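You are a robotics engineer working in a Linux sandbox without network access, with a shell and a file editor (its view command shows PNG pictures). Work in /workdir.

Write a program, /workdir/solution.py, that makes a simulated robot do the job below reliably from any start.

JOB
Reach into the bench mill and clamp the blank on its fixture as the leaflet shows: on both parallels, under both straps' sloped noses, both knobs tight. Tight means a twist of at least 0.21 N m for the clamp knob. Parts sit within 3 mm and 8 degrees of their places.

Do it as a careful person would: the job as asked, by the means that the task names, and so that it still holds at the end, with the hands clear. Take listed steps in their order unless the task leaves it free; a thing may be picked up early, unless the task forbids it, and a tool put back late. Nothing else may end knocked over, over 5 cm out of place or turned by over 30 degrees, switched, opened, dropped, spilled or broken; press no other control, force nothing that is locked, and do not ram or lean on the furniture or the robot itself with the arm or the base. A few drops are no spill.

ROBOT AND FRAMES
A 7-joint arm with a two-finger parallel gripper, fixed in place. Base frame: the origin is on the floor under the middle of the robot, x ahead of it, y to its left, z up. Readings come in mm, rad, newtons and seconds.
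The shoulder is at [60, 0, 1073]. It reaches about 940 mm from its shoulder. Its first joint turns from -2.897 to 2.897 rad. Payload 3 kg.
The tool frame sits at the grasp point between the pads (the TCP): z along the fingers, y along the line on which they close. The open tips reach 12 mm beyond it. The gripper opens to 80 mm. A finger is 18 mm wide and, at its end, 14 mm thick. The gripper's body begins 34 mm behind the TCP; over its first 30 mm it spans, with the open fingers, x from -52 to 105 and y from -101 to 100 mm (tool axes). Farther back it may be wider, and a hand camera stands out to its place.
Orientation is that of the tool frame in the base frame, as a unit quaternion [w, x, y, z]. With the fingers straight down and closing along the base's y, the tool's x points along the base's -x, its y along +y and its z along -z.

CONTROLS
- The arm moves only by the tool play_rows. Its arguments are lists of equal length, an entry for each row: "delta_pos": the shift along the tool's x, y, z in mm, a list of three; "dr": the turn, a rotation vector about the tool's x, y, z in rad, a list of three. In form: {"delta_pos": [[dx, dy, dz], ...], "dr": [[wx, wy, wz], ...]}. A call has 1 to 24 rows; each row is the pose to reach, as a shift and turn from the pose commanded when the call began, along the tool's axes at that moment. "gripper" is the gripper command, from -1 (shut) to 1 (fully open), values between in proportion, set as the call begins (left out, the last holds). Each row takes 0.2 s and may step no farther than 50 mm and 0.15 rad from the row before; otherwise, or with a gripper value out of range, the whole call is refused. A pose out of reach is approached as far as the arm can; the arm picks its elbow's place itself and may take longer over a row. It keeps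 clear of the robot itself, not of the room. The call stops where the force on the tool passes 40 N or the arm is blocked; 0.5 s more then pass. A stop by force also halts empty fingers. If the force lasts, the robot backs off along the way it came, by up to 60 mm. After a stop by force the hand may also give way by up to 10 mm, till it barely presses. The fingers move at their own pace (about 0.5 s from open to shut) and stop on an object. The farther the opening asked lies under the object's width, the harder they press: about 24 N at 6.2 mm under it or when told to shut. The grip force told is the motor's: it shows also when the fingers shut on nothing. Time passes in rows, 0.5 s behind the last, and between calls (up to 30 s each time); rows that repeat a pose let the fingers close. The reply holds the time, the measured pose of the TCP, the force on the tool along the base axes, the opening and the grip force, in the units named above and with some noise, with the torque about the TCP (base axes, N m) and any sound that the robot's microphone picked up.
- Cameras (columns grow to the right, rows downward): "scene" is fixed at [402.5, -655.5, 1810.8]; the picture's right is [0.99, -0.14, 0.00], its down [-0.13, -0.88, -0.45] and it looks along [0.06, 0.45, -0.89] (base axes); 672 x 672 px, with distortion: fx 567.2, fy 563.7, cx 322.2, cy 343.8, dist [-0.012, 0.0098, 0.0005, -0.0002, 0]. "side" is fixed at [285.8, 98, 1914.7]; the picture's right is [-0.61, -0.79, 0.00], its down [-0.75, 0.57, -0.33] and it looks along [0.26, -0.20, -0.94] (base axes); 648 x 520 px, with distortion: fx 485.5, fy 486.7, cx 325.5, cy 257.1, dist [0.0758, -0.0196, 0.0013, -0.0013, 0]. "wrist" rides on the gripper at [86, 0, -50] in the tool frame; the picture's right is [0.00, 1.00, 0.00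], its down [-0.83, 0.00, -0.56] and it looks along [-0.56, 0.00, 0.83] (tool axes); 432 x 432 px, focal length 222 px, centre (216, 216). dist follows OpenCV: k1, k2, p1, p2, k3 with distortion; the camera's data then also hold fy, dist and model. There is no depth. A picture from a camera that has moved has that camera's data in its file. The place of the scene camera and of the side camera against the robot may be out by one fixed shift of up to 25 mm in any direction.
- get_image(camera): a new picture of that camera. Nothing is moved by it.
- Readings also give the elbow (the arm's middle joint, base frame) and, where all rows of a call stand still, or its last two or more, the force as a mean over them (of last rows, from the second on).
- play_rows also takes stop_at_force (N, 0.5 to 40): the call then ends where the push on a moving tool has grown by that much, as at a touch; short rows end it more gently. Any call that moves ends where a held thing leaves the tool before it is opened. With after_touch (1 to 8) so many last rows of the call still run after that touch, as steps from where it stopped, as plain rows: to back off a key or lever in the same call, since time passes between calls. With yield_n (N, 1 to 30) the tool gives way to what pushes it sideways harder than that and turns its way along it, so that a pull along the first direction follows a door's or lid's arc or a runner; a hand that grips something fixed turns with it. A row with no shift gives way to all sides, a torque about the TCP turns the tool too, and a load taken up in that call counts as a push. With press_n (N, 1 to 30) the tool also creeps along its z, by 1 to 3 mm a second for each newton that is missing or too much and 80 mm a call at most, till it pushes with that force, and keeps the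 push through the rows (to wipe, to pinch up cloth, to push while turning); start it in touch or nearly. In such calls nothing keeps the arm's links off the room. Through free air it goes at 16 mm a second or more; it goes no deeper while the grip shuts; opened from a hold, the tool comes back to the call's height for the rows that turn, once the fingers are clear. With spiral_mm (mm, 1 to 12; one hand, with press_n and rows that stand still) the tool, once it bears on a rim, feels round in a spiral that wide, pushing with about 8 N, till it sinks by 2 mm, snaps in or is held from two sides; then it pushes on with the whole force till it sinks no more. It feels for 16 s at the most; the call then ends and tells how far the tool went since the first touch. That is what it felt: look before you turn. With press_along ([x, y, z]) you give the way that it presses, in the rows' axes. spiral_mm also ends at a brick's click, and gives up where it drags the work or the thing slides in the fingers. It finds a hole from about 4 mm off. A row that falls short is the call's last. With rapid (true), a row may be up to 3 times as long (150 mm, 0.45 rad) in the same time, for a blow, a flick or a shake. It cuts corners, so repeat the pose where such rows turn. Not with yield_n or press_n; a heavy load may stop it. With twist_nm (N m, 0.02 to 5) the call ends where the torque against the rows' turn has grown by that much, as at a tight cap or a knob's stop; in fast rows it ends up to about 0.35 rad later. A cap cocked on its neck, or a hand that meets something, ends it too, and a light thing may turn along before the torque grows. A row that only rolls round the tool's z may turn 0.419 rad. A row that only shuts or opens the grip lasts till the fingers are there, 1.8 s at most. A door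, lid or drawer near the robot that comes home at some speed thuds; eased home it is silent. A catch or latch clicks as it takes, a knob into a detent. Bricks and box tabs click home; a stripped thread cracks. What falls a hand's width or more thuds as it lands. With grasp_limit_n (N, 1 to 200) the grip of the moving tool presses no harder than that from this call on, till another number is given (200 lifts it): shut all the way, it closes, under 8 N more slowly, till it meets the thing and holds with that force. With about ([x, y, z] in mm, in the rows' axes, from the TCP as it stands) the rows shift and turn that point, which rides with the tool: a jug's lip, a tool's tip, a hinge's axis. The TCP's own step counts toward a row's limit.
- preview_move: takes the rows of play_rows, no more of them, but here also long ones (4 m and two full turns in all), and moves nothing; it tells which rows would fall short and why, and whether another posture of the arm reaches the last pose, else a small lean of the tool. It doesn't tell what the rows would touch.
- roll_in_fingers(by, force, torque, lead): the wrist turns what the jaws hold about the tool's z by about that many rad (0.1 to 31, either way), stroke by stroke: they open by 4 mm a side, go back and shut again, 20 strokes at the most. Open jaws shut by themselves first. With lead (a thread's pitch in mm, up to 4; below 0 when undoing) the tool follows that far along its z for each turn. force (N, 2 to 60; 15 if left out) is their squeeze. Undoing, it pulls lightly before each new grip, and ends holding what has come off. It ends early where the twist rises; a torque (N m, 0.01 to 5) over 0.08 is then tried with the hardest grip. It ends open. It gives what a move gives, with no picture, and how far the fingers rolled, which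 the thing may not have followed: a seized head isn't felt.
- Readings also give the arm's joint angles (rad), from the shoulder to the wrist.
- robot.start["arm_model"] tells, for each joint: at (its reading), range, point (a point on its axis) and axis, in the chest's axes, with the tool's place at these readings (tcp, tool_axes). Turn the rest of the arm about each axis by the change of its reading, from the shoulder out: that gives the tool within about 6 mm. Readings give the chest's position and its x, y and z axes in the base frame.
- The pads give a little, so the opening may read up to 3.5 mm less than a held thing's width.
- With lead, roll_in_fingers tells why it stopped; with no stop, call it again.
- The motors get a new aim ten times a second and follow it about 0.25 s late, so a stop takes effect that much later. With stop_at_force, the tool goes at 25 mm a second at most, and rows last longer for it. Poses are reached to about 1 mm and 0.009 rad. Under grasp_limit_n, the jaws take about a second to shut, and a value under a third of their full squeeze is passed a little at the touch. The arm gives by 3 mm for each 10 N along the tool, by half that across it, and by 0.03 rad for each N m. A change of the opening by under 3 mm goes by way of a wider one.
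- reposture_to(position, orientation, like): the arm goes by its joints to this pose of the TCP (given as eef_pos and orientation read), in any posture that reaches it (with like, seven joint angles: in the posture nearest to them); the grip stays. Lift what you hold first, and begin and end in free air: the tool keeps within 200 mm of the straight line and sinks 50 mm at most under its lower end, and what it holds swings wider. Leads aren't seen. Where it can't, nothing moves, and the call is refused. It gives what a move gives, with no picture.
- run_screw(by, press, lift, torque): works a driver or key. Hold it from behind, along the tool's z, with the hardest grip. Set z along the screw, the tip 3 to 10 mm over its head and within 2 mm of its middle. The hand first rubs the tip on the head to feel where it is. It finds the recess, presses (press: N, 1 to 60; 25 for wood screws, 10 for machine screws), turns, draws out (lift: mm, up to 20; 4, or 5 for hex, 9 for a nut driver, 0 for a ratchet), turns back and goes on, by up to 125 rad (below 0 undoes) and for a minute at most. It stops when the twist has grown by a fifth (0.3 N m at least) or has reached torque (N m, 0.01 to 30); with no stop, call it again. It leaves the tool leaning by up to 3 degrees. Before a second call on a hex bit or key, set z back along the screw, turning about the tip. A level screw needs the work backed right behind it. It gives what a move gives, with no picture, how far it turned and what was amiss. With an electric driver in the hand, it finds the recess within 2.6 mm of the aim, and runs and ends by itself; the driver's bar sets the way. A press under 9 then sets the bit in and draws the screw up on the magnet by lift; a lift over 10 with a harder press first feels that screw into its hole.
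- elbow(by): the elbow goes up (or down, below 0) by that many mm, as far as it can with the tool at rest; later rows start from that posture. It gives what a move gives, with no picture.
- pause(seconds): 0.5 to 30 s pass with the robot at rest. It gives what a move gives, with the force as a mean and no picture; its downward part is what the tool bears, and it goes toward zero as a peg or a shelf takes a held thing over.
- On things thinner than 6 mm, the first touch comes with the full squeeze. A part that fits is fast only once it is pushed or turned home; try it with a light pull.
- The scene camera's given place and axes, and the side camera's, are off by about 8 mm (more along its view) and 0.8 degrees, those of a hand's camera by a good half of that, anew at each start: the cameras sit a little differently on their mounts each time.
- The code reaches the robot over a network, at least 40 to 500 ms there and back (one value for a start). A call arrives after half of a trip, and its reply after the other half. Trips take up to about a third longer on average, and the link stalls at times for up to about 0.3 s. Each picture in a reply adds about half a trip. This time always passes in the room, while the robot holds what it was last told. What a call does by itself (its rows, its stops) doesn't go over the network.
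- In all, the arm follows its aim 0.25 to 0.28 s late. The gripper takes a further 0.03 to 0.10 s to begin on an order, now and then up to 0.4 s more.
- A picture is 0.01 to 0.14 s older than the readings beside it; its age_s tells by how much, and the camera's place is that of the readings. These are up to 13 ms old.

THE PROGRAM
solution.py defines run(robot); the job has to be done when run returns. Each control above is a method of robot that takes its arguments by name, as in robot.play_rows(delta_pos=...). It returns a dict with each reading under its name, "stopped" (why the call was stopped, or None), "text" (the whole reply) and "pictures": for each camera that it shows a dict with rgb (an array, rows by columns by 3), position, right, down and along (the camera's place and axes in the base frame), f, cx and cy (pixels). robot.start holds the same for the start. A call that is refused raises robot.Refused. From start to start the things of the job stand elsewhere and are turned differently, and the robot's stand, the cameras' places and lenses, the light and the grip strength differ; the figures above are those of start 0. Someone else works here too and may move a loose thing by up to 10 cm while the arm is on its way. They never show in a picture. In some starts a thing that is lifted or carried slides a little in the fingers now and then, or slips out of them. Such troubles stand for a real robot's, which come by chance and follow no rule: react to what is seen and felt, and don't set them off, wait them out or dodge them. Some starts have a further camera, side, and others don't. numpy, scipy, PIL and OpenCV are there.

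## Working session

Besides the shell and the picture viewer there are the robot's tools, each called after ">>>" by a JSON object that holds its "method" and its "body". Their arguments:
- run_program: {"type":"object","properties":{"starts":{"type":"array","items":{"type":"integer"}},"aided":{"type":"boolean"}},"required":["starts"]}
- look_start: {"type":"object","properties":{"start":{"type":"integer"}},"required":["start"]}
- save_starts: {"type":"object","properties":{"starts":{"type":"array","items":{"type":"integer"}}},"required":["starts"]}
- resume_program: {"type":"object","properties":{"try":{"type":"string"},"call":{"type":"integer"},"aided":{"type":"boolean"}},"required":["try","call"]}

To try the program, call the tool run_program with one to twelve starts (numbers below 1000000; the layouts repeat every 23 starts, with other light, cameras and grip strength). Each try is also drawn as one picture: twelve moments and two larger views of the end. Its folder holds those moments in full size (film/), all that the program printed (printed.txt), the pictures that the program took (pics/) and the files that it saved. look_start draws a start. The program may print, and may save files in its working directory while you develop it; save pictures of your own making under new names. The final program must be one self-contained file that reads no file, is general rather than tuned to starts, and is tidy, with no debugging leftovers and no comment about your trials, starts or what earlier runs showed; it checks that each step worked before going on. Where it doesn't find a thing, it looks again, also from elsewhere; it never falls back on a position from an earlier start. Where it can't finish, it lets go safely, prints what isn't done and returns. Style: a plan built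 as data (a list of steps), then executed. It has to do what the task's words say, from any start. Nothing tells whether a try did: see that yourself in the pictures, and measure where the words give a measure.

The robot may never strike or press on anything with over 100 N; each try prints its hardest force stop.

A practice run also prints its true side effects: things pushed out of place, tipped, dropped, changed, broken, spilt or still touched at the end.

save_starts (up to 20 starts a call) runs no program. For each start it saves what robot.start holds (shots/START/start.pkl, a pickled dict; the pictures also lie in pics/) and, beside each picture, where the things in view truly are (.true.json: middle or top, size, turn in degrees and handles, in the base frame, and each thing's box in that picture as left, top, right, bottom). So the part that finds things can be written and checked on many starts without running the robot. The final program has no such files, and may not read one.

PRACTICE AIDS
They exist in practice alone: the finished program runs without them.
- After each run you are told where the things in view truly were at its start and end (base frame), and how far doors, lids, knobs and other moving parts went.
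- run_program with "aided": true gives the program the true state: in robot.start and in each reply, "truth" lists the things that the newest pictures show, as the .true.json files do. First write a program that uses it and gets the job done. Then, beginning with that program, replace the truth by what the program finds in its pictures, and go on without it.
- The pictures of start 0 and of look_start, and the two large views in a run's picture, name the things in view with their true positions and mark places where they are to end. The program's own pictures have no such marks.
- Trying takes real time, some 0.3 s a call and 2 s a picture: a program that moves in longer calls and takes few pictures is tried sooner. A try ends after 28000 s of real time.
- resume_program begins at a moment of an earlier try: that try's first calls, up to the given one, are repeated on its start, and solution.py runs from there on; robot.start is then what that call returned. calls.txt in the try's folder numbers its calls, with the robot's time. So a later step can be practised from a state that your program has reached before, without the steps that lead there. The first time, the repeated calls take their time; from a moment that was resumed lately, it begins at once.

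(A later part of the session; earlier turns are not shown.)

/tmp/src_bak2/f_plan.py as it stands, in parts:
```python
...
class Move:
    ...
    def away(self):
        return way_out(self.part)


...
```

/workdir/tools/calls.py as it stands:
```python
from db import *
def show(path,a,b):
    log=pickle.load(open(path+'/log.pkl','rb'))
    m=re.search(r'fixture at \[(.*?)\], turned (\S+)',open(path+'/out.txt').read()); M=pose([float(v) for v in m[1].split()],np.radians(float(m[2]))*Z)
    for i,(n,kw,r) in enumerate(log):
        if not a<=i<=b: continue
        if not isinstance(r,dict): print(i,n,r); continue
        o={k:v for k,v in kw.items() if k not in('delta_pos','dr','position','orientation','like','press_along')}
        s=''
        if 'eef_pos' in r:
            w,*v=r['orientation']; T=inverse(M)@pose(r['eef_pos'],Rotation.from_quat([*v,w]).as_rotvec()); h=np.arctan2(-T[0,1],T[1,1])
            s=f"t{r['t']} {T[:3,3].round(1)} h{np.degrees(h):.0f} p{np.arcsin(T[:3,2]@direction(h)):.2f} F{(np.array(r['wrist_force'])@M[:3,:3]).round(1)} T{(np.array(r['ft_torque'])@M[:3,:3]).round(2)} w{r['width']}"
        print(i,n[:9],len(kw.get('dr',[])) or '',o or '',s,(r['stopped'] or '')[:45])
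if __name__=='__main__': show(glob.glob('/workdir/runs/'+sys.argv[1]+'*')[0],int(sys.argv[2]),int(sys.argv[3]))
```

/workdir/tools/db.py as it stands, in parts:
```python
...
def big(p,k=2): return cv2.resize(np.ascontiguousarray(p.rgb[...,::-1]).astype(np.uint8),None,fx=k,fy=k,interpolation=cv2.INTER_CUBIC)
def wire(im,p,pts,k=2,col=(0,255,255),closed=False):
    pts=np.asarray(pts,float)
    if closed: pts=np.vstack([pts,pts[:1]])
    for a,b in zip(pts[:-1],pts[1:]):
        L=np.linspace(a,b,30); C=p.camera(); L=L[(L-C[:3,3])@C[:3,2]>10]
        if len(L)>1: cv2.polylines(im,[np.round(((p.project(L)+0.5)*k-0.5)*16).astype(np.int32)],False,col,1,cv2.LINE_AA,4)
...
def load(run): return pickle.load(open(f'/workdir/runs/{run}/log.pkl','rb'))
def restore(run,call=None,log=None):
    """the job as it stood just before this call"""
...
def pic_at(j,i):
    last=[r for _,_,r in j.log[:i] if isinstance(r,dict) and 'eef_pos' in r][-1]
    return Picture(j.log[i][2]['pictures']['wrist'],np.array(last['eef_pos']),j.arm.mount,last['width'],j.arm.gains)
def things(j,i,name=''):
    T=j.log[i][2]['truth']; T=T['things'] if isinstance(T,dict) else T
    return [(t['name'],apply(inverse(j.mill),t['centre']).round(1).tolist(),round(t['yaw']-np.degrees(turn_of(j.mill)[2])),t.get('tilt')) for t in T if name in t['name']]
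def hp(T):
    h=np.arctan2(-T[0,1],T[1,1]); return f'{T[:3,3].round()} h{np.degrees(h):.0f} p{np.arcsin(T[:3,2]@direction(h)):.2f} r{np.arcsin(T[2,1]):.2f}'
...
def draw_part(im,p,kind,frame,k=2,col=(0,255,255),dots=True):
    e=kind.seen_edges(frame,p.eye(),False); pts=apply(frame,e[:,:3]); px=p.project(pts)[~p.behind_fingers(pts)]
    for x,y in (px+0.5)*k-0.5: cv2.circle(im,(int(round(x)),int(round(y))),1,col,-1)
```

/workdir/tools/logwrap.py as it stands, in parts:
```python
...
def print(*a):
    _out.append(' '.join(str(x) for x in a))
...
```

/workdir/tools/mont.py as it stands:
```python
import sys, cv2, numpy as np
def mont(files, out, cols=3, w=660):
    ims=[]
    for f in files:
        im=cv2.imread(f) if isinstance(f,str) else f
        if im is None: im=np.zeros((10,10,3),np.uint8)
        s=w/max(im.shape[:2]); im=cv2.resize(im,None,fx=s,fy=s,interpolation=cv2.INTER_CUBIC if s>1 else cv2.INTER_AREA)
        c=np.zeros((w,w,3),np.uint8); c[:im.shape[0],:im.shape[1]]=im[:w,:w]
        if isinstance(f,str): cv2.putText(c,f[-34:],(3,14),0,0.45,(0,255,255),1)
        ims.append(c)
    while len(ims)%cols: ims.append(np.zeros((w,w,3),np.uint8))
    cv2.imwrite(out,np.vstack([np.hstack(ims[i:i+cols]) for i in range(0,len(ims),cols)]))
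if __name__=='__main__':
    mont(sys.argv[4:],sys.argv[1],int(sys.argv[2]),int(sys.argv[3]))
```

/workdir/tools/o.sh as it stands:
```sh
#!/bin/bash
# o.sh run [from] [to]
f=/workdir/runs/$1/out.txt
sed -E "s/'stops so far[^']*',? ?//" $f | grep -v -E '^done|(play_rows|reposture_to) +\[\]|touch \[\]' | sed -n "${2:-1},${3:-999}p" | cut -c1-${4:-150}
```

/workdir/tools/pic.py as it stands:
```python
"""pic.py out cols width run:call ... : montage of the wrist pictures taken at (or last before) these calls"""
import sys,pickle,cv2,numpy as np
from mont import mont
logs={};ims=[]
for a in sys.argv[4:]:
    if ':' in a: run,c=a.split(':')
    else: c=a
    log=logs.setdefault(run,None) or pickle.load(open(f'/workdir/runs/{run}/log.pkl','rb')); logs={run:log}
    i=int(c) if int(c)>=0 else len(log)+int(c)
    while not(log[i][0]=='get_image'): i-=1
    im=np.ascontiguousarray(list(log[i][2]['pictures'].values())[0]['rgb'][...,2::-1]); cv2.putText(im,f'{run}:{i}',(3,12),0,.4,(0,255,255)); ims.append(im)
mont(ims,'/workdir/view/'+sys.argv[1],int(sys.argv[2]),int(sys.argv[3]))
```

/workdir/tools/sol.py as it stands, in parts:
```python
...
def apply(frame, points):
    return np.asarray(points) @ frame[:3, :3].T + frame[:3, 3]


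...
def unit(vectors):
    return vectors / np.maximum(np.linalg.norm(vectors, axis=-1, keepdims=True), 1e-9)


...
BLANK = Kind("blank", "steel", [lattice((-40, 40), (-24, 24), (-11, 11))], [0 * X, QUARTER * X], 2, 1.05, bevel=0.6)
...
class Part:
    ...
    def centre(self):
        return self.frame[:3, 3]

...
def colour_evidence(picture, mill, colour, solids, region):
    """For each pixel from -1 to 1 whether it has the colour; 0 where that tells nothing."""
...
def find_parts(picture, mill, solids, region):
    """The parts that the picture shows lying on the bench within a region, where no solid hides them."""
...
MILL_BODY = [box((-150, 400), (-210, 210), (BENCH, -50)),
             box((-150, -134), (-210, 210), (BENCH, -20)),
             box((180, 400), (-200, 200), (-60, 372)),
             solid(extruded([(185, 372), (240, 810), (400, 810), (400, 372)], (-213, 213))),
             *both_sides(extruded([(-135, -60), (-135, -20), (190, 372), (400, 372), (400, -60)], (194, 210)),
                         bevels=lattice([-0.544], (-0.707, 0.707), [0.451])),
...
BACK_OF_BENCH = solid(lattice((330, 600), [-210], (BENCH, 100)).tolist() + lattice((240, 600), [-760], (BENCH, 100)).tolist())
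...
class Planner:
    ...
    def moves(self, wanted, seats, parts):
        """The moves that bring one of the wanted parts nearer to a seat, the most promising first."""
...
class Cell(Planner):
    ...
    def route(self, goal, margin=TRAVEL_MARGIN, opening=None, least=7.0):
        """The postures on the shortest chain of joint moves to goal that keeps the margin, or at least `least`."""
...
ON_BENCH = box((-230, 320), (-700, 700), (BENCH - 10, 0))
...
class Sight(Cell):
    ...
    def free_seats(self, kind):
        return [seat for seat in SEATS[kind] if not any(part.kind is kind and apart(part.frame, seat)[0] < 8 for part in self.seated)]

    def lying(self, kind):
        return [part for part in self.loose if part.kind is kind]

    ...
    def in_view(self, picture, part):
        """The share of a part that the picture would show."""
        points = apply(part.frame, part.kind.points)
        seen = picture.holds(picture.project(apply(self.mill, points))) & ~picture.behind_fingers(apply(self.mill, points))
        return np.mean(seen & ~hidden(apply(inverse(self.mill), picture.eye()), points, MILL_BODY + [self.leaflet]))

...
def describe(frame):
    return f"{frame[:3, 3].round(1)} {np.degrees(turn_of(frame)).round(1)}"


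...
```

>>> {"method": "run_program", "body": {"starts": [61,63,64,65,66,67,68,69,70,71,72,73], "aided": true}}

```text
start 61: the program ran to its end; ended at 1170 s after 469 calls; force stops 1, the hardest at 40 N; side effects: none; picture: runs/020_start61/film.png
truly, at the start (base frame, mm): short blank middle [112.0, 748.0, 751.0], turned -171.0 degrees; short parallel middle [325.0, 747.0, 752.0], turned -68.0 degrees; clamp strap middle [516.0, 200.0, 747.0], turned 17.0 degrees; short parallel middle [167.0, 595.0, 752.0], turned 93.0 degrees; clamp strap middle [661.0, 305.0, 747.0], turned 0.0 degrees; clamp knob middle [547.0, 268.0, 752.0], turned 161.0 degrees; clamp knob middle [741.0, 232.0, 752.0], turned 66.0 degrees
truly, at the end (base frame, mm): short blank middle [439.0, 509.0, 868.0], turned -45.0 degrees; short parallel middle [450.0, 522.0, 845.0], turned -45.0 degrees; clamp strap middle [394.0, 553.0, 886.0], turned 135.0 degrees; short parallel middle [426.0, 498.0, 845.0], turned 135.0 degrees; clamp strap middle [483.0, 466.0, 886.0], turned -45.0 degrees; clamp knob middle [482.0, 465.0, 905.0], turned -147.0 degrees; clamp knob middle [395.0, 553.0, 905.0], turned -62.0 degrees
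done: the hand clear

start 63: the program ran to its end; ended at 352 s after 180 calls; force stops 0; side effects: none; picture: runs/020_start63/film.png
truly, at the start (base frame, mm): short blank middle [163.0, 720.0, 751.0], turned 163.0 degrees; short parallel middle [306.0, 719.0, 752.0], turned -94.0 degrees; clamp strap middle [843.0, 142.0, 747.0], turned 13.0 degrees; short parallel middle [241.0, 560.0, 752.0], turned -123.0 degrees; clamp strap middle [659.0, 245.0, 747.0], turned 83.0 degrees; clamp knob middle [896.0, 302.0, 752.0], turned -122.0 degrees; clamp knob middle [713.0, 120.0, 752.0], turned 75.0 degrees
truly, at the end (base frame, mm): short blank middle [87.0, 1049.0, 764.0], turned -104.0 degrees; short parallel middle [497.0, 497.0, 845.0], turned -45.0 degrees; clamp strap middle [843.0, 142.0, 747.0], turned 13.0 degrees; short parallel middle [522.0, 521.0, 845.0], turned 136.0 degrees; clamp strap middle [659.0, 245.0, 747.0], turned 83.0 degrees; clamp knob middle [896.0, 302.0, 752.0], turned -122.0 degrees; clamp knob middle [713.0, 120.0, 752.0], turned 75.0 degrees
stopped: a blank is not to be found; not done: the blank on the parallels; both straps on their studs, noses on the blank; both knobs tight

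start 64: the program ran to its end; ended at 802 s after 322 calls; force stops 0; side effects: none; picture: runs/020_start64/film.png
truly, at the start (base frame, mm): short blank middle [593.0, 572.0, 751.0], turned -9.0 degrees; short parallel middle [625.0, 484.0, 752.0], turned -23.0 degrees; clamp strap middle [625.0, -310.0, 747.0], turned 50.0 degrees; short parallel middle [433.0, 479.0, 752.0], turned 112.0 degrees; clamp strap middle [778.0, -101.0, 747.0], turned 54.0 degrees; clamp knob middle [642.0, -51.0, 752.0], turned -87.0 degrees; clamp knob middle [469.0, -111.0, 752.0], turned -2.0 degrees
truly, at the end (base frame, mm): short blank middle [620.0, 201.0, 868.0], turned -90.0 degrees; short parallel middle [603.0, 201.0, 845.0], turned 90.0 degrees; clamp strap middle [620.0, 263.0, 886.0], turned 90.0 degrees; short parallel middle [637.0, 200.0, 845.0], turned 90.0 degrees; clamp strap middle [620.0, 139.0, 886.0], turned -90.0 degrees; clamp knob middle [620.0, 138.0, 905.0], turned 83.0 degrees; clamp knob middle [620.0, 262.0, 905.0], turned -180.0 degrees
done: the hand clear

start 65: the program ran to its end; ended at 957 s after 413 calls; force stops 3, the hardest at 40 N; side effects: none; picture: runs/020_start65/film.png
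truly, at the start (base frame, mm): short blank middle [16.0, 775.0, 751.0], turned -63.0 degrees; short parallel middle [60.0, 678.0, 752.0], turned -138.0 degrees; clamp strap middle [405.0, 202.0, 747.0], turned 34.0 degrees; short parallel middle [-115.0, 708.0, 752.0], turned -109.0 degrees; clamp strap middle [525.0, 266.0, 747.0], turned -176.0 degrees; clamp knob middle [322.0, 234.0, 752.0], turned 30.0 degrees; clamp knob middle [643.0, 418.0, 752.0], turned 20.0 degrees
truly, at the end (base frame, mm): short blank middle [297.0, 509.0, 868.0], turned -45.0 degrees; clamp strap middle [341.0, 466.0, 886.0], turned -45.0 degrees; short parallel middle [285.0, 497.0, 845.0], turned -45.0 degrees; clamp strap middle [254.0, 553.0, 886.0], turned 135.0 degrees; clamp knob middle [253.0, 553.0, 905.0], turned -47.0 degrees; clamp knob middle [341.0, 465.0, 905.0], turned 178.0 degrees
done: the hand clear

start 66: the program ran to its end; ended at 774 s after 319 calls; force stops 0; side effects: none; picture: runs/020_start66/film.png
truly, at the start (base frame, mm): short blank middle [417.0, 661.0, 751.0], turned -21.0 degrees; short parallel middle [453.0, 534.0, 752.0], turned -4.0 degrees; clamp strap middle [566.0, -65.0, 747.0], turned 48.0 degrees; short parallel middle [400.0, 318.0, 752.0], turned 69.0 degrees; clamp strap middle [649.0, -117.0, 747.0], turned 33.0 degrees; clamp knob middle [638.0, -212.0, 752.0], turned -37.0 degrees; clamp knob middle [474.0, 18.0, 752.0], turned 43.0 degrees
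truly, at the end (base frame, mm): short blank middle [569.0, 249.0, 868.0], turned -90.0 degrees; short parallel middle [553.0, 250.0, 845.0], turned 90.0 degrees; clamp strap middle [570.0, 189.0, 886.0], turned -90.0 degrees; short parallel middle [587.0, 250.0, 845.0], turned 91.0 degrees; clamp strap middle [570.0, 312.0, 886.0], turned 90.0 degrees; clamp knob middle [570.0, 312.0, 905.0], turned 166.0 degrees; clamp knob middle [570.0, 188.0, 905.0], turned -83.0 degrees
done: the hand clear

start 67: the program ran to its end; ended at 837 s after 336 calls; force stops 0; side effects: none; picture: runs/020_start67/film.png
truly, at the start (base frame, mm): short blank middle [688.0, 28.0, 751.0], turned 161.0 degrees; short parallel middle [856.0, 71.0, 752.0], turned 121.0 degrees; clamp strap middle [256.0, -466.0, 747.0], turned 120.0 degrees; short parallel middle [754.0, 59.0, 752.0], turned 130.0 degrees; clamp strap middle [269.0, -326.0, 747.0], turned -63.0 degrees; clamp knob middle [477.0, -553.0, 752.0], turned 158.0 degrees; clamp knob middle [330.0, -299.0, 752.0], turned 119.0 degrees
truly, at the end (base frame, mm): short blank middle [580.0, -227.0, 868.0], turned -135.0 degrees; short parallel middle [592.0, -239.0, 845.0], turned 45.0 degrees; clamp strap middle [624.0, -183.0, 886.0], turned 45.0 degrees; short parallel middle [568.0, -214.0, 845.0], turned 45.0 degrees; clamp strap middle [536.0, -270.0, 886.0], turned -135.0 degrees; clamp knob middle [536.0, -270.0, 905.0], turned 75.0 degrees; clamp knob middle [624.0, -182.0, 905.0], turned 4.0 degrees
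done: the hand clear

start 68: the program ran to its end; ended at 943 s after 339 calls; force stops 1, the hardest at 40 N; side effects: none; picture: runs/020_start68/film.png
truly, at the start (base frame, mm): short blank middle [863.0, 351.0, 751.0], turned 40.0 degrees; short parallel middle [903.0, 236.0, 752.0], turned 7.0 degrees; clamp strap middle [218.0, -314.0, 747.0], turned -29.0 degrees; short parallel middle [799.0, 177.0, 752.0], turned 161.0 degrees; clamp strap middle [527.0, -339.0, 747.0], turned -45.0 degrees; clamp knob middle [398.0, -84.0, 752.0], turned 110.0 degrees; clamp knob middle [617.0, -437.0, 752.0], turned 136.0 degrees
truly, at the end (base frame, mm): short blank middle [650.0, -85.0, 868.0], turned 45.0 degrees; short parallel middle [663.0, -97.0, 845.0], turned 45.0 degrees; clamp strap middle [694.0, -42.0, 886.0], turned 45.0 degrees; short parallel middle [638.0, -72.0, 845.0], turned -135.0 degrees; clamp strap middle [607.0, -129.0, 886.0], turned -134.0 degrees; clamp knob middle [694.0, -41.0, 905.0], turned -90.0 degrees; clamp knob middle [607.0, -129.0, 905.0], turned 7.0 degrees
done: the hand clear

start 69: the program ran to its end; ended at 907 s after 365 calls; force stops 0; side effects: none; picture: runs/020_start69/film.png
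truly, at the start (base frame, mm): short blank middle [879.0, 141.0, 751.0], turned 82.0 degrees; short parallel middle [767.0, 29.0, 752.0], turned 105.0 degrees; clamp strap middle [473.0, -425.0, 747.0], turned -67.0 degrees; short parallel middle [852.0, -26.0, 752.0], turned -50.0 degrees; clamp strap middle [294.0, -351.0, 747.0], turned -55.0 degrees; clamp knob middle [533.0, -505.0, 752.0], turned -101.0 degrees; clamp knob middle [523.0, -603.0, 752.0], turned -39.0 degrees
truly, at the end (base frame, mm): short blank middle [651.0, -226.0, 868.0], turned 45.0 degrees; short parallel middle [662.0, -239.0, 845.0], turned 45.0 degrees; clamp strap middle [607.0, -269.0, 886.0], turned -135.0 degrees; short parallel middle [639.0, -214.0, 845.0], turned -135.0 degrees; clamp strap middle [695.0, -182.0, 886.0], turned 45.0 degrees; clamp knob middle [607.0, -270.0, 905.0], turned 93.0 degrees; clamp knob middle [694.0, -182.0, 905.0], turned 161.0 degrees
done: the hand clear

start 70: the program ran to its end; ended at 393 s after 202 calls; force stops 0; side effects: none; picture: runs/020_start70/film.png
truly, at the start (base frame, mm): short blank middle [365.0, 699.0, 751.0], turned -86.0 degrees; short parallel middle [359.0, 518.0, 752.0], turned 93.0 degrees; clamp strap middle [473.0, 83.0, 747.0], turned -152.0 degrees; short parallel middle [485.0, 667.0, 752.0], turned 61.0 degrees; clamp strap middle [555.0, 147.0, 747.0], turned -149.0 degrees; clamp knob middle [631.0, -20.0, 752.0], turned -152.0 degrees; clamp knob middle [640.0, 91.0, 752.0], turned 105.0 degrees
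truly, at the end (base frame, mm): 
stopped: no blank can be reached; not done: the blank on the parallels; both straps on their studs, noses on the blank; both knobs tight

start 71: the program ran to its end; ended at 812 s after 330 calls; force stops 0; side effects: none; picture: runs/020_start71/film.png
truly, at the start (base frame, mm): short blank middle [405.0, 693.0, 751.0], turned -43.0 degrees; short parallel middle [421.0, 598.0, 752.0], turned 151.0 degrees; clamp strap middle [357.0, 23.0, 747.0], turned -42.0 degrees; short parallel middle [296.0, 669.0, 752.0], turned 141.0 degrees; clamp strap middle [483.0, 91.0, 747.0], turned 178.0 degrees; clamp knob middle [323.0, 88.0, 752.0], turned 6.0 degrees; clamp knob middle [429.0, -128.0, 752.0], turned -27.0 degrees
truly, at the end (base frame, mm): short blank middle [470.0, 351.0, 868.0], turned -91.0 degrees; short parallel middle [453.0, 350.0, 845.0], turned 90.0 degrees; clamp strap middle [471.0, 412.0, 886.0], turned 90.0 degrees; short parallel middle [487.0, 350.0, 845.0], turned 90.0 degrees; clamp strap middle [471.0, 288.0, 886.0], turned -91.0 degrees; clamp knob middle [470.0, 288.0, 905.0], turned -105.0 degrees; clamp knob middle [470.0, 412.0, 905.0], turned -147.0 degrees
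done: the hand clear

start 72: the program ran to its end; ended at 1113 s after 423 calls; force stops 1, the hardest at 40 N; side effects: none; picture: runs/020_start72/film.png
truly, at the start (base frame, mm): short blank middle [512.0, 699.0, 751.0], turned 18.0 degrees; short parallel middle [575.0, 497.0, 752.0], turned -116.0 degrees; clamp strap middle [669.0, -26.0, 747.0], turned 77.0 degrees; short parallel middle [437.0, 599.0, 752.0], turned -60.0 degrees; clamp strap middle [518.0, -45.0, 747.0], turned -2.0 degrees; clamp knob middle [409.0, -64.0, 752.0], turned 47.0 degrees; clamp knob middle [411.0, 15.0, 752.0], turned -75.0 degrees
truly, at the end (base frame, mm): short blank middle [570.0, 250.0, 868.0], turned 90.0 degrees; short parallel middle [553.0, 250.0, 845.0], turned 90.0 degrees; clamp strap middle [570.0, 312.0, 886.0], turned 90.0 degrees; short parallel middle [587.0, 250.0, 845.0], turned 91.0 degrees; clamp strap middle [570.0, 189.0, 886.0], turned -90.0 degrees; clamp knob middle [570.0, 312.0, 905.0], turned -112.0 degrees; clamp knob middle [570.0, 188.0, 905.0], turned -168.0 degrees
done: the hand clear

start 73: the program ran to its end; ended at 819 s after 347 calls; force stops 0; side effects: none; picture: runs/020_start73/film.png
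truly, at the start (base frame, mm): short blank middle [594.0, -192.0, 751.0], turned 130.0 degrees; short parallel middle [766.0, -357.0, 752.0], turned 133.0 degrees; clamp strap middle [65.0, -691.0, 747.0], turned 39.0 degrees; short parallel middle [478.0, -238.0, 752.0], turned -145.0 degrees; clamp strap middle [244.0, -771.0, 747.0], turned 146.0 degrees; clamp knob middle [176.0, -581.0, 752.0], turned 24.0 degrees; clamp knob middle [144.0, -778.0, 752.0], turned 34.0 degrees
truly, at the end (base frame, mm): short blank middle [474.0, -475.0, 868.0], turned -135.0 degrees; short parallel middle [487.0, -486.0, 845.0], turned -135.0 degrees; clamp strap middle [518.0, -430.0, 886.0], turned 45.0 degrees; short parallel middle [462.0, -462.0, 845.0], turned -135.0 degrees; clamp strap middle [430.0, -516.0, 886.0], turned -134.0 degrees; clamp knob middle [518.0, -430.0, 905.0], turned -133.0 degrees; clamp knob middle [430.0, -518.0, 905.0], turned -170.0 degrees
done: the hand clear
```

```bash
cd /workdir/tools; for s in 63 70; do echo == $s; ./o.sh 020_start$s | tail -14; done; for s in 61 65 68 72; do echo == $s; grep -B3 -A1 -E "limit|blocked" ../runs/020_start$s/out.txt | cut -c1-130; done
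```

```text
== 63
   refined [ 1.1  0.5 -0. ] [ 0.   0.  -0.2] 0.84
   gripped 47.8 39.2
   #93 play_rows stopped in row 11: the held thing left the tool ['heard: thud']
   LOST blank after 7.5 at [-103.  132.  160.]
a blank slipped out of the fingers
   rough [ 1.1  1.6 -0.2] [  2.5  -9.2 -90.7]
   alikes [0.47, 0.46]
   seen [ 0.   0.9 -0.4] [7.2 1.5 0.6] 0.47
   NOT SEATED [ 2.   1.6 -0.5] [  9.2 -13.7 -89.4]
   rough [-234.   395.  -124.6] [-89.  -39.9 105.2]
   alikes [0.15, 0.16]
   seen [-0.2  1.2  0. ] [ 0.2 -0.  -1.4] 0.16
   NOT SEATED [-234.2  394.  -125.3] [-88.  -40.5 104.3]
stopped: a blank is not to be found; not done: the blank on the parallels; both straps on their studs, noses on the blank; both knobs tight
== 70
   brought 75.7 [-0.  -0.3 -2.3] [ 0.4 -0.  -0. ] 0.63
   lowered [ 0.7 -0.2 -0.9] [-0.  -0.2  0.1] [0.0, 0.0, 0.6]
seat parallel [ -81. -439.  -88.] [-17.   0.   5.] 6 w 12.0 t 316.8
   refined [ 0.5  0.3 -0. ] [ 0.   0.  -0.4] 0.71
   gripped 11.9 24.7
   brought 11.9 [ 0.9  0.  -0.9] [ 0.  -1.1 -0. ] 0.84
   lowered [ 0.3 -0.3  5.9] [-0.  -0.1  0. ] [-0.8, -0.2, -2.0]
   #188 play_rows stopped in row 3: it sank and bears again, or is held from two sides ['the tool went since the first touch: [-0.6, -0.1, 0.3]']
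   spiral [ 0.1  0.5 -0.5] [-0.4 -0.2 -0.8] [0.3, 1.2, -1.6]
   alikes [0.56, 0.57, 0.59, 0.63]
   seen [-0.6  0.8 -0.6] [ 0.2 -0.   0.3] 0.63
seat blank [-154.  300.  -89.] [ 0.  0. 28.] 6 w 48.0 t 363.0
   not there
stopped: no blank can be reached; not done: the blank on the parallels; both straps on their studs, noses on the blank; both knobs tight
== 61
   refined [-0.   0.2  0.4] [ 3.7  0.  -0. ] 0.55
   touched [ 0.1  0.3 -0.3] [-0.1  0.1 -0. ]
   dragged [ 12.1 -58.9  -8.1] [0.7, -0.3, 0.2]
   #389 play_rows stopped in row 11: the force on the tool passed its limit at 40 N (the readings are from after the stop) 
carry knob [-164. -259.  -86.] [-120. -320.  -87.] 36 w 32.0 t 924.6
== 65
drag strap [-141. -294.  -93.] [-128. -332.  -93.] 51 w 0.0 t 284.7
   refined [-0.  -0.3 -0. ] [-0.   0.   0.2] 0.82
   touched [-0.1 -0.8 -0.2] [ 0.  0. -0.]
   #170 play_rows stopped in row 5: the force on the tool passed its limit at 40 N (the readings are from after the stop) 
drag strap [-136. -299.  -93.] [-131. -319.  -93.] 50 w 0.0 t 309.3
   refined [ 0.2  0.  -0. ] [-0.   0.  -0.1] 0.82
   touched [-0.1  0.6 -0.2] [-0.   0.  -0.3]
   #180 play_rows stopped in row 5: the force on the tool passed its limit at 40 N (the readings are from after the stop) 
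drag strap [-135. -301.  -93.] [-129. -321.  -93.] 50 w 0.0 t 325.0
   refined [ 0.1  0.2 -0. ] [-0.  -0.  -0.1] 0.81
   touched [ 0.1  0.4 -0.4] [-0.2  0.  -0.3]
   #190 play_rows stopped in row 4: the force on the tool passed its limit at 40 N (the readings are from after the stop) 
drag strap [-134. -303.  -93.] [-128. -322.  -93.] 50 w 0.0 t 340.5
== 68
drag parallel [-80. 289. -88.] [-67. 327. -88.] 55 w 0.0 t 109.0
   refined [-0.4 -0.5  0. ] [-0.  -0.   0.9] 0.82
   touched [ 0.1  1.4 -1.3] [0.1 0.1 0.1]
   #69 play_rows stopped in row 11: the force on the tool passed its limit at 40 N (the readings are from after the stop) 
seat parallel [-68. 323. -88.] [-17.   0.   5.] 6 w 12.0 t 147.0
== 72
carry parallel [-115.  326.  -94.] [-120.  360.  -87.] 44 w 76.0 t 182.0
   refined [-0.   0.   0.7] [-0.  -0.6 -0. ] 0.79
   gripped 75.8 23.5
   #101 reposture_to the force on the tool passed its limit at 40 N (the readings are from after the stop) 
   brought 75.8 [ 0.   0.3 -0.6] [-1.9 -0.   0. ] 0.66
```

```bash
cd /workdir/tools; export OMP_NUM_THREADS=1 OPENBLAS_NUM_THREADS=1; grep "LOST" ../runs/01[4-9]*/out.txt ../runs/02*/out.txt | sed 's/..\/runs\///; s/.out.txt: *//' | cut -c1-90; grep -c gripped ../runs/01[7-9]*/out.txt ../runs/02*/out.txt | awk -F: '{s+=$2} END {print s, NR}'; timeout 100 python3 calls.py 020_start63 88 98 | cut -c1-150; timeout 100 python3 calls.py 020_start70 193 210 | cut -c1-150;  timeout 100 python3 calls.py 020_start72 96 104 | cut -c1-150
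```

```text
016_start33LOST parallel after 2.4 at [ -7. 295. -10.]
016_start33LOST parallel after 2.0 at [-20. 299. -17.]
017_start54LOST strap after 2.1 at [  57. -427.  -15.]
017_start62LOST parallel after 2.9 at [-181.  133.   -3.]
017_start62LOST parallel after 2.5 at [-174.  234.  -11.]
018_start47LOST parallel after 5.5 at [-150. -282.   90.]
018_start47LOST parallel after 2.2 at [ -39. -321.   -9.]
018_start49LOST blank after 6.9 at [-100.  232.  108.]
018_start49LOST strap after 2.2 at [ -80. -323.  -14.]
018_start58LOST strap after 1.9 at [-205. -191.  -21.]
019_start58LOST strap after 2.4 at [-121. -322.  -13.]
020_start61LOST knob after 2.1 at [-118. -280.  -11.]
020_start63LOST blank after 7.5 at [-103.  132.  160.]
020_start65LOST parallel after 2.1 at [-152.  431.   -7.]
020_start65LOST knob after 5.6 at [ -82. -403.   57.]
020_start68LOST strap after 2.2 at [ 173. -371.  -18.]
020_start70LOST parallel after 2.4 at [ -80. -404.   -8.]
020_start72LOST parallel after 2.3 at [-130.  349.   -8.]
020_start72LOST parallel after 5.6 at [-106.  361.   60.]
020_start72LOST parallel after 7.4 at [-88. 228. 132.]
288 30
88 play_rows 3  t164.1 [-95.4 394.2 -46.6] h-61 p0.00 F[-0.1  0.4 -0.3] T[0.04 0.04 0.01] w62.0 
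89 play_rows 10 {'stop_at_force': 4.0} t166.8 [-95.3 394.4 -81.5] h-61 p0.00 F[-1.1 -0.8 -0.1] T[-0.01  0.01  0.  ] w62.0 
90 play_rows 3 {'gripper': -1.0} t168.3 [-95.3 394.4 -81.5] h-61 p0.00 F[ 0.6  0.1 -0.4] T[-0.06 -0.02  0.  ] w47.8 
91 play_rows 7  t170.5 [-95.6 394.3 -11.5] h-61 p0.00 F[ 0.6 -0.6 -2.6] T[-0.03  0.01 -0.01] w47.8 
92 play_rows 5  t172.8 [-104.8  395.2   90.1] h-61 p0.00 F[-0.2 -0.1 -2.6] T[-0.04  0.02  0.  ] w47.8 
93 play_rows 11  t175.8 [-103.5  131.9  160.2] h-82 p0.00 F[-0.1  0.   0.2] T[ 0.01 -0.    0.02] w0.1 stopped in row 11: the held thing left the to
94 play_rows 3 {'gripper': 0.55} t177.5 [-103.6  132.1  160.1] h-82 p0.00 F[-0.4  0.4  0.5] T[-0.01 -0.03 -0.02] w61.7 
95 play_rows 2  t178.6 [-103.6  132.1  160.1] h-82 p0.00 F[-0.4 -0.2 -0.2] T[0.   0.   0.03] w61.7 
96 get_image  {'camera': 'wrist'}  
97 play_rows 3 {'gripper': 1.0} t180.7 [-103.6  132.1  160.1] h-82 p0.00 F[ 0.2 -0.2  0.5] T[-0.01 -0.02  0.02] w79.9 
98 play_rows 13  t184.1 [-84.6  -9.5 268.9] h-0 p0.00 F[-0.6 -0.1 -0.4] T[-0.01 -0.02 -0.03] w79.9 
193 reposture   t363.0 [ 0.5 10.5 72.4] h-150 p0.30 F[0.4 0.8 0.6] T[-0.01  0.01  0.03] w18.0 
194 get_image  {'camera': 'wrist'}  
195 play_rows 3 {'gripper': 0.55} t366.6 [ 0.5 10.3 72.1] h-150 p0.30 F[ 0.4 -0.  -0.7] T[-0.04  0.01  0.01] w62.0 
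196 play_rows 7  t369.3 [-105.4  130.   209.4] h-134 p-0.00 F[-0.4 -0.1 -0.7] T[-0.01 -0.01 -0.03] w62.0 
197 reposture   t370.3 [-105.1  130.1  210. ] h-134 p-0.00 F[-0.6  0.3  0.2] T[-0.02 -0.01 -0.05] w62.0 
198 play_rows 20  t375.0 [-156.5  313.3   -9.8] h94 p-0.13 F[0.6 0.1 0.6] T[-0.   -0.04  0.02] w62.0 
199 reposture   t376.3 [-155.   313.8   -9.7] h94 p-0.13 F[ 0.9 -0.7  0. ] T[0.01 0.08 0.02] w62.0 
200 get_image  {'camera': 'wrist'}  
201 play_rows 9  t389.8 [-105.6  129.8  209.2] h81 p0.00 F[-1.2 -0.2 -0.3] T[ 0.05 -0.    0.  ] w62.0 
202 play_rows 13  t393.1 [-114.8  -27.8  271.2] h0 p0.00 F[ 0.2 -0.1  0.5] T[0. 0. 0.] w62.0 
96 play_rows 10 {'stop_at_force': 4.0} t202.1 [-105.6  329.1  -82.4] h-161 p0.37 F[ 0.1  0.6 -0.7] T[-0.02  0.   -0.01] w80.1 
97 play_rows 3 {'gripper': -1.0} t203.8 [-105.6  329.1  -82.5] h-161 p0.37 F[-0.4 -0.6 -0.2] T[-0.01 -0.02  0.02] w75.8 
98 play_rows 7  t206.2 [-93.1 333.3 -13.1] h-161 p0.37 F[-0.8  0.1 -1.4] T[ 0.02 -0.01 -0.01] w75.8 
99 play_rows 5  t208.2 [-104.6  334.    60. ] h-155 p0.00 F[-0.3  0.  -0.1] T[ 0.05 -0.   -0.01] w75.8 
100 play_rows 16  t212.4 [-127.9  355.2  -30.4] h-150 p-1.00 F[ 0.1 -0.1 -1.5] T[-0.01  0.01  0.02] w75.8 
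101 reposture   t214.0 [-103.1  330.3  -53.9] h-157 p-0.99 F[-2.   1.2 -2.7] T[-0.02 -0.08 -0.09] w75.8 the force on the tool passed its limit at 40 
102 get_image  {'camera': 'wrist'}  
103 play_rows 4  t216.5 [-128.5  355.   -56. ] h-150 p-0.97 F[-0.5  0.5 -2. ] T[-0.02  0.   -0.02] w75.8 
104 play_rows 5 {'stop_at_force': 4.0} t218.4 [-126.8  355.8  -70.9] h-150 p-0.97 F[-1.   0.7 -2.2] T[-0.01  0.02 -0.01] w75.8 
```

```bash
cd /workdir/tools; export OMP_NUM_THREADS=1 OPENBLAS_NUM_THREADS=1; cat > /tmp/a.py <<'E'
from db import *
import os
for r in sorted(glob.glob('/workdir/runs/01[789]*')+glob.glob('/workdir/runs/02*')):
    log=pickle.load(open(r+'/log.pkl','rb')); st=pickle.load(open(r+'/states.pkl','rb')); out=open(r+'/out.txt').read().split('\n'); last=None; prev=-5
    for i,(n,kw,rep) in enumerate(log):
        if kw.get('press_n')==8.0:
            d=np.array(kw['delta_pos'][-1]); name=[l for l in out[:st[i]['line']] if l.startswith('drag ')][-1].split()[1]
            if rep['stopped'] or i>prev+1: print(r[-11:],i,name,unit(d).round(1),np.round(kw['press_along'],2),len(kw['dr']),'F',rep['wrist_force'],'T',rep['ft_torque'],'grip',round(max(l[2].get('grasp_force',0) for l in log if isinstance(l[2],dict))),'STOP' if rep['stopped'] else '')
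            prev=i
E
PYTHONPATH=$PYTHONPATH:. timeout 400 python3 /tmp/a.py | awk '{printf "%s\n",$0}' | sed 's/  */ /g' | cut -c1-140
```

```text
017_start46 87 parallel [-0.8 0.2 -0.5] [-0.54 -0. 0.84] 18 F [0.4, -3.2, 7.6] T [-0.04, 0.0, -0.01] grip 43 
017_start46 124 blank [ 0.7 -0.6 -0.3] [0.37 0. 0.93] 11 F [2.7, -0.4, 7.5] T [0.0, 0.0, 0.01] grip 43 
017_start46 189 strap [-0.7 -0.1 -0.7] [-0.69 0. 0.72] 18 F [1.7, -0.7, 7.0] T [0.03, -0.04, -0.02] grip 43 
017_start54 40 parallel [-0. -1. -0.] [-0.91 -0. 0.42] 19 F [-3.0, -1.3, 7.9] T [-0.09, -0.01, -0.06] grip 30 
017_start54 142 parallel [-0.1 -0.5 -0.9] [ 0.27 -0.86 0.44] 15 F [1.5, -2.8, 6.2] T [0.31, 0.16, 0.08] grip 30 
017_start54 152 parallel [ 0.1 -0.6 -0.8] [ 0.32 -0.75 0.58] 11 F [1.0, -2.2, 9.0] T [0.04, 0.11, 0.0] grip 30 
017_start54 165 parallel [-0.2 0.8 -0.6] [-0.73 0.3 0.62] 11 F [2.0, -0.8, 8.0] T [-0.01, 0.02, 0.01] grip 30 
017_start54 175 parallel [-0.2 0.8 -0.6] [-0.69 0.28 0.67] 11 F [1.9, -1.4, 7.9] T [-0.02, 0.11, 0.02] grip 30 
017_start54 185 parallel [-0.4 0.9 -0.4] [-0.69 -0. 0.72] 11 F [1.9, -1.1, 8.8] T [-0.05, 0.04, 0.02] grip 30 
017_start54 195 parallel [-0.2 1. -0.2] [-0.69 -0. 0.72] 8 F [2.2, -0.4, 8.3] T [-0.06, 0.01, 0.05] grip 30 
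017_start54 205 parallel [-0.2 0.9 -0.3] [-0.81 0. 0.58] 21 F [2.9, -2.0, 8.8] T [-0.07, -0.05, 0.04] grip 30 
017_start54 624 knob [-0.4 0.4 -0.8] [-0.91 -0. 0.42] 21 F [-0.1, -0.3, 1.0] T [0.01, 0.0, 0.01] grip 30 
017_start57 71 parallel [ 0.2 -0.7 -0.6] [ 0.25 -0.6 0.76] 16 F [-0.8, -0.6, 9.0] T [-0.02, 0.04, -0.01] grip 25 
017_start57 111 blank [-0.8 -0.6 -0.3] [-0.37 0. 0.93] 21 F [2.7, -2.1, 8.7] T [0.0, -0.03, 0.02] grip 25 
017_start57 174 strap [-0.9 0.3 -0.2] [-0.19 0. 0.98] 18 F [2.2, 1.8, 8.2] T [0.03, 0.02, 0.03] grip 25 
017_start62 81 parallel [ 0.1 0.6 -0.8] [-0.67 0.64 0.38] 16 F [0.1, -2.3, 9.0] T [-0.07, 0.27, 0.08] grip 38 
017_start62 114 parallel [ 0.6 -0.8 0. ] [0. 0. 1.] 21 F [-1.4, -3.1, 7.2] T [-0.03, 0.07, 0.03] grip 38 
017_start62 166 blank [ 0.8 -0.5 -0.3] [0.37 0. 0.93] 15 F [1.0, 0.8, 8.1] T [0.0, -0.01, 0.01] grip 38 
017_start62 200 strap [ 1. -0.2 -0.2] [0.19 0. 0.98] 14 F [-0.1, 0.4, 0.4] T [-0.03, 0.02, -0.03] grip 38 STOP
017_start62 235 strap [ 0.8 -0.1 -0.5] [ 0.54 -0. 0.84] 14 F [1.0, -0.4, 5.7] T [0.08, 0.02, -0.02] grip 38 
018_start47 143 parallel [ 0.2 -1. -0.2] [ 0. -0.2 0.98] 14 F [-0.4, -0.6, 1.7] T [0.07, -0.01, 0.01] grip 23 
018_start47 153 parallel [ 0.7 -0.7 -0.1] [ 0. -0.2 0.98] 14 F [1.5, -2.5, 8.8] T [-0.08, 0.07, 0.02] grip 23 
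018_start47 294 parallel [0.7 0.4 0.6] [-0.67 0.03 0.74] 8 F [0.8, -3.5, 9.3] T [0.06, -0.06, -0.06] grip 23 
018_start48 66 parallel [ 0.2 -1. -0.1] [ 0.37 -0. 0.93] 21 F [0.7, -0.8, 7.2] T [0.03, -0.02, -0.02] grip 40 
018_start48 154 strap [-0.7 -0. -0.7] [-0.69 0. 0.72] 18 F [-0.2, 1.2, 5.1] T [0.03, -0.01, 0.06] grip 40 
018_start49 69 parallel [-0.7 0.3 -0.7] [-0.69 0. 0.72] 15 F [2.1, -1.8, 8.9] T [0.01, -0.09, 0.0] grip 25 
018_start49 172 strap [ 1. 0.3 -0. ] [ 0. -0. 1.] 11 F [2.0, 3.0, 10.2] T [0.03, 0.12, 0.01] grip 25 
018_start51 100 blank [-0. -1. -0.] [-0.54 0. 0.84] 16 F [1.9, -3.0, 10.0] T [-0.13, 0.06, 0.0] grip 34 
018_start53 69 parallel [-0.4 0.5 -0.8] [-0.81 0.23 0.54] 19 F [1.6, -0.8, 10.4] T [-0.13, 0.03, -0.01] grip 22 
018_start53 109 blank [ 0.8 0.1 -0.5] [ 0.54 -0. 0.84] 18 F [1.7, 2.9, 8.6] T [0.05, -0.02, -0.01] grip 22 
018_start53 169 strap [0. 1. 0.2] [-0.54 -0.17 0.83] 14 F [-0.3, 3.0, 9.3] T [0.13, -0.02, 0.02] grip 22 
018_start55 68 parallel [-0.7 0.4 -0.6] [-0.69 -0. 0.72] 14 F [3.7, 1.3, 7.3] T [0.0, -0.07, 0.01] grip 33 
018_start55 171 strap [-0. -1. -0.2] [-0.81 -0.12 0.57] 22 F [0.0, -1.4, 10.6] T [0.07, 0.0, -0.05] grip 33 
018_start58 43 parallel [ 0.4 -0.9 -0.1] [0.19 0. 0.98] 18 F [2.5, -0.9, 7.5] T [0.01, -0.02, -0.01] grip 41 
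018_start58 81 parallel [ 0.3 -0.9 -0.4] [-0. -0.39 0.92] 14 F [2.3, -1.6, 8.5] T [0.04, 0.03, 0.0] grip 41 
018_start58 118 blank [ 0.8 -0.6 -0.3] [0.37 0. 0.93] 15 F [0.1, 2.1, 7.6] T [0.0, 0.01, 0.03] grip 41 
018_start58 205 strap [ 0.7 -0.7 -0.3] [ 0.37 -0. 0.93] 15 F [-1.2, 3.1, 8.3] T [0.02, 0.03, -0.06] grip 41 
018_start59 219 knob [-0.2 -0.6 -0.8] [-0.9 -0.19 0.4 ] 17 F [0.4, 4.0, 9.3] T [-0.46, -0.08, 0.01] grip 24 
018_start59 230 knob [-0.3 -0.8 -0.6] [-0.91 0. 0.42] 16 F [-3.7, 2.4, 8.3] T [-0.4, -0.18, -0.16] grip 24 
018_start60 85 parallel [-0.6 -0.3 -0.8] [-0.81 -0. 0.58] 14 F [-2.1, -2.9, 8.9] T [-0.04, -0.07, -0.05] grip 39 
018_start60 140 blank [ 0.3 1. -0. ] [0. 0. 1.] 11 F [0.9, 0.2, 0.3] T [-0.02, 0.01, -0.01] grip 39 STOP
018_start60 150 blank [0.8 0.7 0. ] [-0. -0. 1.] 8 F [0.6, -0.5, 6.6] T [-0.07, 0.1, 0.0] grip 39 
019_start49 69 parallel [-0.7 0.3 -0.6] [-0.69 -0. 0.72] 9 F [1.5, -1.8, 9.7] T [-0.02, -0.08, 0.04] grip 25 
019_start49 161 strap [ 0.9 0.3 -0. ] [ 0. -0. 1.] 11 F [2.4, 1.2, 7.2] T [0.05, 0.06, -0.01] grip 25 
019_start58 44 parallel [ 0.4 -0.9 -0.1] [0.19 0. 0.98] 11 F [1.2, 0.0, 7.1] T [0.02, 0.02, 0.02] grip 41 
019_start58 83 parallel [ 0.3 -0.9 -0.4] [-0. -0.39 0.92] 14 F [2.1, -2.3, 8.2] T [0.01, 0.0, -0.01] grip 41 
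019_start58 119 blank [ 0.8 -0.5 -0.3] [0.37 0. 0.93] 9 F [1.4, 2.1, 6.7] T [0.01, 0.01, 0.01] grip 41 
019_start58 197 strap [ 0.7 -0.7 -0.3] [0.37 0. 0.93] 14 F [2.1, -1.1, 5.0] T [0.0, 0.05, -0.03] grip 41 
020_start61 153 parallel [-0.7 -0.2 -0.7] [-0.69 0. 0.72] 12 F [1.7, -1.1, 7.4] T [0.0, -0.05, -0.01] grip 27 
020_start61 225 strap [-0. -1. -0.] [ 0. -0. 1.] 9 F [-3.4, -1.7, 9.2] T [-0.07, 0.02, 0.02] grip 27 
020_start61 262 strap [ 0.7 0.5 -0.5] [0.54 0. 0.84] 11 F [0.5, 2.0, 7.0] T [0.0, 0.01, -0.02] grip 27 
020_start61 388 knob [ 0.8 -0.5 -0.2] [0.19 0. 0.98] 14 F [0.7, -0.3, 0.2] T [-0.03, 0.04, 0.02] grip 27 
020_start61 389 knob [ 0.8 -0.5 -0.2] [ 0.19 -0. 0.98] 14 F [0.0, 1.1, 0.8] T [0.03, -0.01, 0.03] grip 27 STOP
020_start65 170 strap [ 0.2 -1. -0. ] [ 0. -0. 1.] 11 F [0.5, 0.4, 0.4] T [-0.03, 0.0, 0.0] grip 31 STOP
020_start65 180 strap [ 0.2 -1. 0. ] [0. 0. 1.] 8 F [0.8, 0.4, 0.7] T [-0.01, -0.06, -0.02] grip 31 STOP
020_start65 190 strap [ 0.2 -1. -0. ] [-0. -0. 1.] 8 F [0.3, -0.6, 0.0] T [-0.01, 0.02, -0.01] grip 31 STOP
020_start65 200 strap [-0.9 0.3 -0.4] [-0.4 0.08 0.91] 8 F [-3.0, 1.3, 8.9] T [0.08, -0.07, 0.05] grip 31 
020_start66 63 parallel [ 0. -1. 0.] [-0.69 -0. 0.72] 13 F [0.6, -3.9, 9.9] T [-0.04, -0.04, -0.01] grip 28 
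020_start67 93 blank [ 0.9 0.1 -0.4] [ 0.37 -0. 0.93] 11 F [-2.5, -1.1, 7.4] T [-0.03, 0.03, -0.01] grip 41 
020_start67 158 strap [-0.2 -1. -0. ] [ 0. -0. 1.] 11 F [0.2, 1.0, 8.2] T [0.0, 0.03, 0.0] grip 41 
020_start68 69 parallel [1. 0.1 0. ] [-0. 0. 1.] 11 F [0.1, 0.8, -0.5] T [-0.03, 0.0, 0.02] grip 33 STOP
020_start68 165 strap [ 0.6 -0.7 -0.4] [ 0.54 -0. 0.84] 9 F [0.6, 0.5, 8.2] T [0.08, 0.01, -0.04] grip 33 
020_start69 86 parallel [-0.8 0.2 -0.5] [-0.54 -0. 0.84] 11 F [1.2, -0.5, 6.8] T [0.02, 0.01, -0.02] grip 26 
020_start69 122 blank [ 0.6 -0.8 -0.2] [ 0.37 -0. 0.93] 11 F [2.8, 0.2, 8.2] T [-0.01, 0.02, 0.03] grip 26 
020_start69 182 strap [-0.7 -0.3 -0.7] [-0.69 0. 0.72] 12 F [0.7, -1.0, 6.9] T [0.09, -0.03, -0.04] grip 26 
020_start70 87 parallel [ 0.2 -1. -0.2] [ 0. -0.2 0.98] 9 F [-0.4, -0.3, -0.1] T [0.04, -0.01, 0.01] grip 25 
020_start71 66 parallel [ 0.2 -1. -0.1] [ 0.37 -0. 0.93] 12 F [3.8, 0.1, 7.5] T [0.04, -0.02, -0.01] grip 45 
020_start71 154 strap [-0.7 -0. -0.7] [-0.69 0. 0.72] 11 F [0.9, 0.2, 5.0] T [0.05, 0.0, -0.01] grip 45 
020_start72 143 parallel [-0.5 0.5 -0.7] [-0.81 -0. 0.58] 12 F [0.2, 0.1, 0.8] T [0.0, 0.01, -0.01] grip 25 
020_start72 153 parallel [-0.6 0.5 -0.6] [-0.69 -0. 0.72] 14 F [0.2, -0.5, 6.3] T [-0.03, 0.04, 0.02] grip 25 
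020_start72 259 strap [1. 0.3 0. ] [ 0. -0. 1.] 11 F [0.9, 2.5, 6.0] T [0.06, 0.11, -0.01] grip 25 
```

```bash
cd /workdir/tools; export OMP_NUM_THREADS=1 OPENBLAS_NUM_THREADS=1; cat > /tmp/a.py <<'E'
from db import *
import time
log=load('020_start70')
j=restore('020_start70',201,log)
print(things(j,200),[(p.kind.name,describe(p.frame),p.pinned) for p in j.loose],j.mill[:3,3],j.chain.points[0])
t=time.time()
for m in j.moves(j.lying(BLANK),j.free_seats(BLANK),j.loose+j.seated): print(m.way,hp(m.tool),m.goal[:3,3].round(),round(m.cost),j.route(j.mill@m.away(m.tool),opening=m.grasp.openings) is not None,round(time.time()-t))
E
PYTHONPATH=$PYTHONPATH:. timeout 400 python3 /tmp/a.py;  timeout 100 python3 pic.py ../view/a.png 2 500 020_start70:200 020_start70:30
```

```text
[] [('blank', '[-170.9  600.5  -89. ] [-0.   0.   3.8]', False), ('strap', '[ -48.4 -317.3  -93. ] [-0.   0.  28.2]', False), ('strap', '[  34.2 -252.7  -93. ] [ 0.  -0.  29.6]', False), ('knob', '[ 118.4 -308.9  -87.5] [ 0.  -0.  -0.3]', False), ('knob', '[ 110.2 -420.1  -87.5] [ 0.  -0.   0.6]', False)] [520.2  399.91 839.37] [  60.     0.1 1073.1]
```

View /workdir/view/a.png

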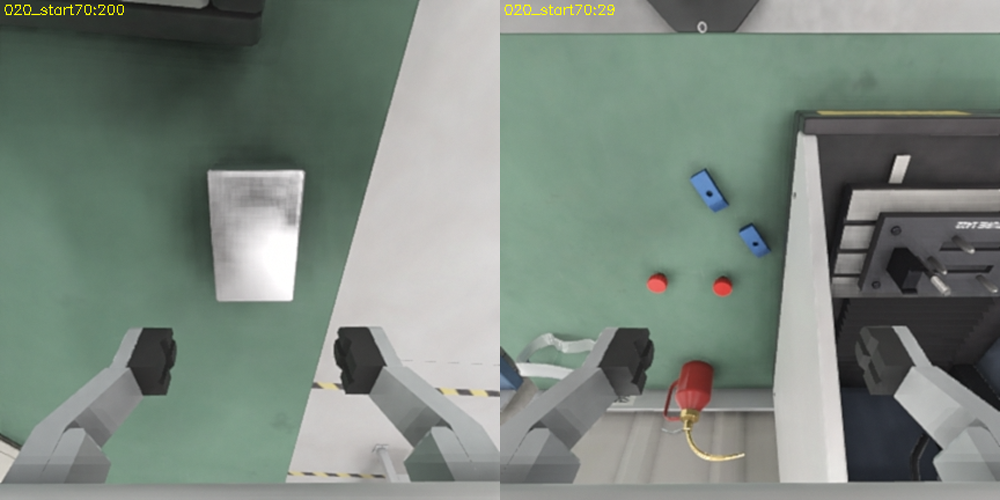

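```bash
cd /workdir/tools; export OMP_NUM_THREADS=1 OPENBLAS_NUM_THREADS=1; cat > /tmp/a.py <<'E'
from db import *
import time
log=load('020_start70')
j=restore('020_start70',200,log); p=pic_at(j,200)
print([(q.kind.name,q.centre.round(),round(q.range)) for q in j.loose])
im=big(p)
for q in find_parts(p,j.mill,MILL_BODY+[BACK_OF_BENCH,j.leaflet],ON_BENCH):
    print(q.kind.name,describe(q.frame),q.share,j.in_view(p,q)); draw_part(im,p,q.kind,j.mill@q.frame)
wire(im,p,apply(j.mill,[(-220,200,-100),(-220,760,-100),(0,760,-100)]))
ev=colour_evidence(p,j.mill,'steel',MILL_BODY+[BACK_OF_BENCH,j.leaflet],ON_BENCH)
cv2.imwrite('../view/a.png',np.hstack([im,cv2.cvtColor(cv2.resize(((ev+1)*127).astype(np.uint8),(864,864)),cv2.COLOR_GRAY2BGR)])[::1,::1])
E
PYTHONPATH=$PYTHONPATH:. timeout 400 python3 /tmp/a.py
```

```text
[('blank', array([-154.,  300.,  -89.]), 236), ('strap', array([ -48., -317.,  -93.]), 205), ('strap', array([  34., -253.,  -93.]), 450), ('knob', array([ 118., -309.,  -87.]), 347), ('knob', array([ 110., -420.,  -88.]), 469)]
blank [-154.4  299.4  -89. ] [-0.   0.  94.3] 0.6296296296296297 1.0
blank [-170.9  600.5  -89. ] [-0.   0.   3.8] 0.27419354838709675 0.777027027027027
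```

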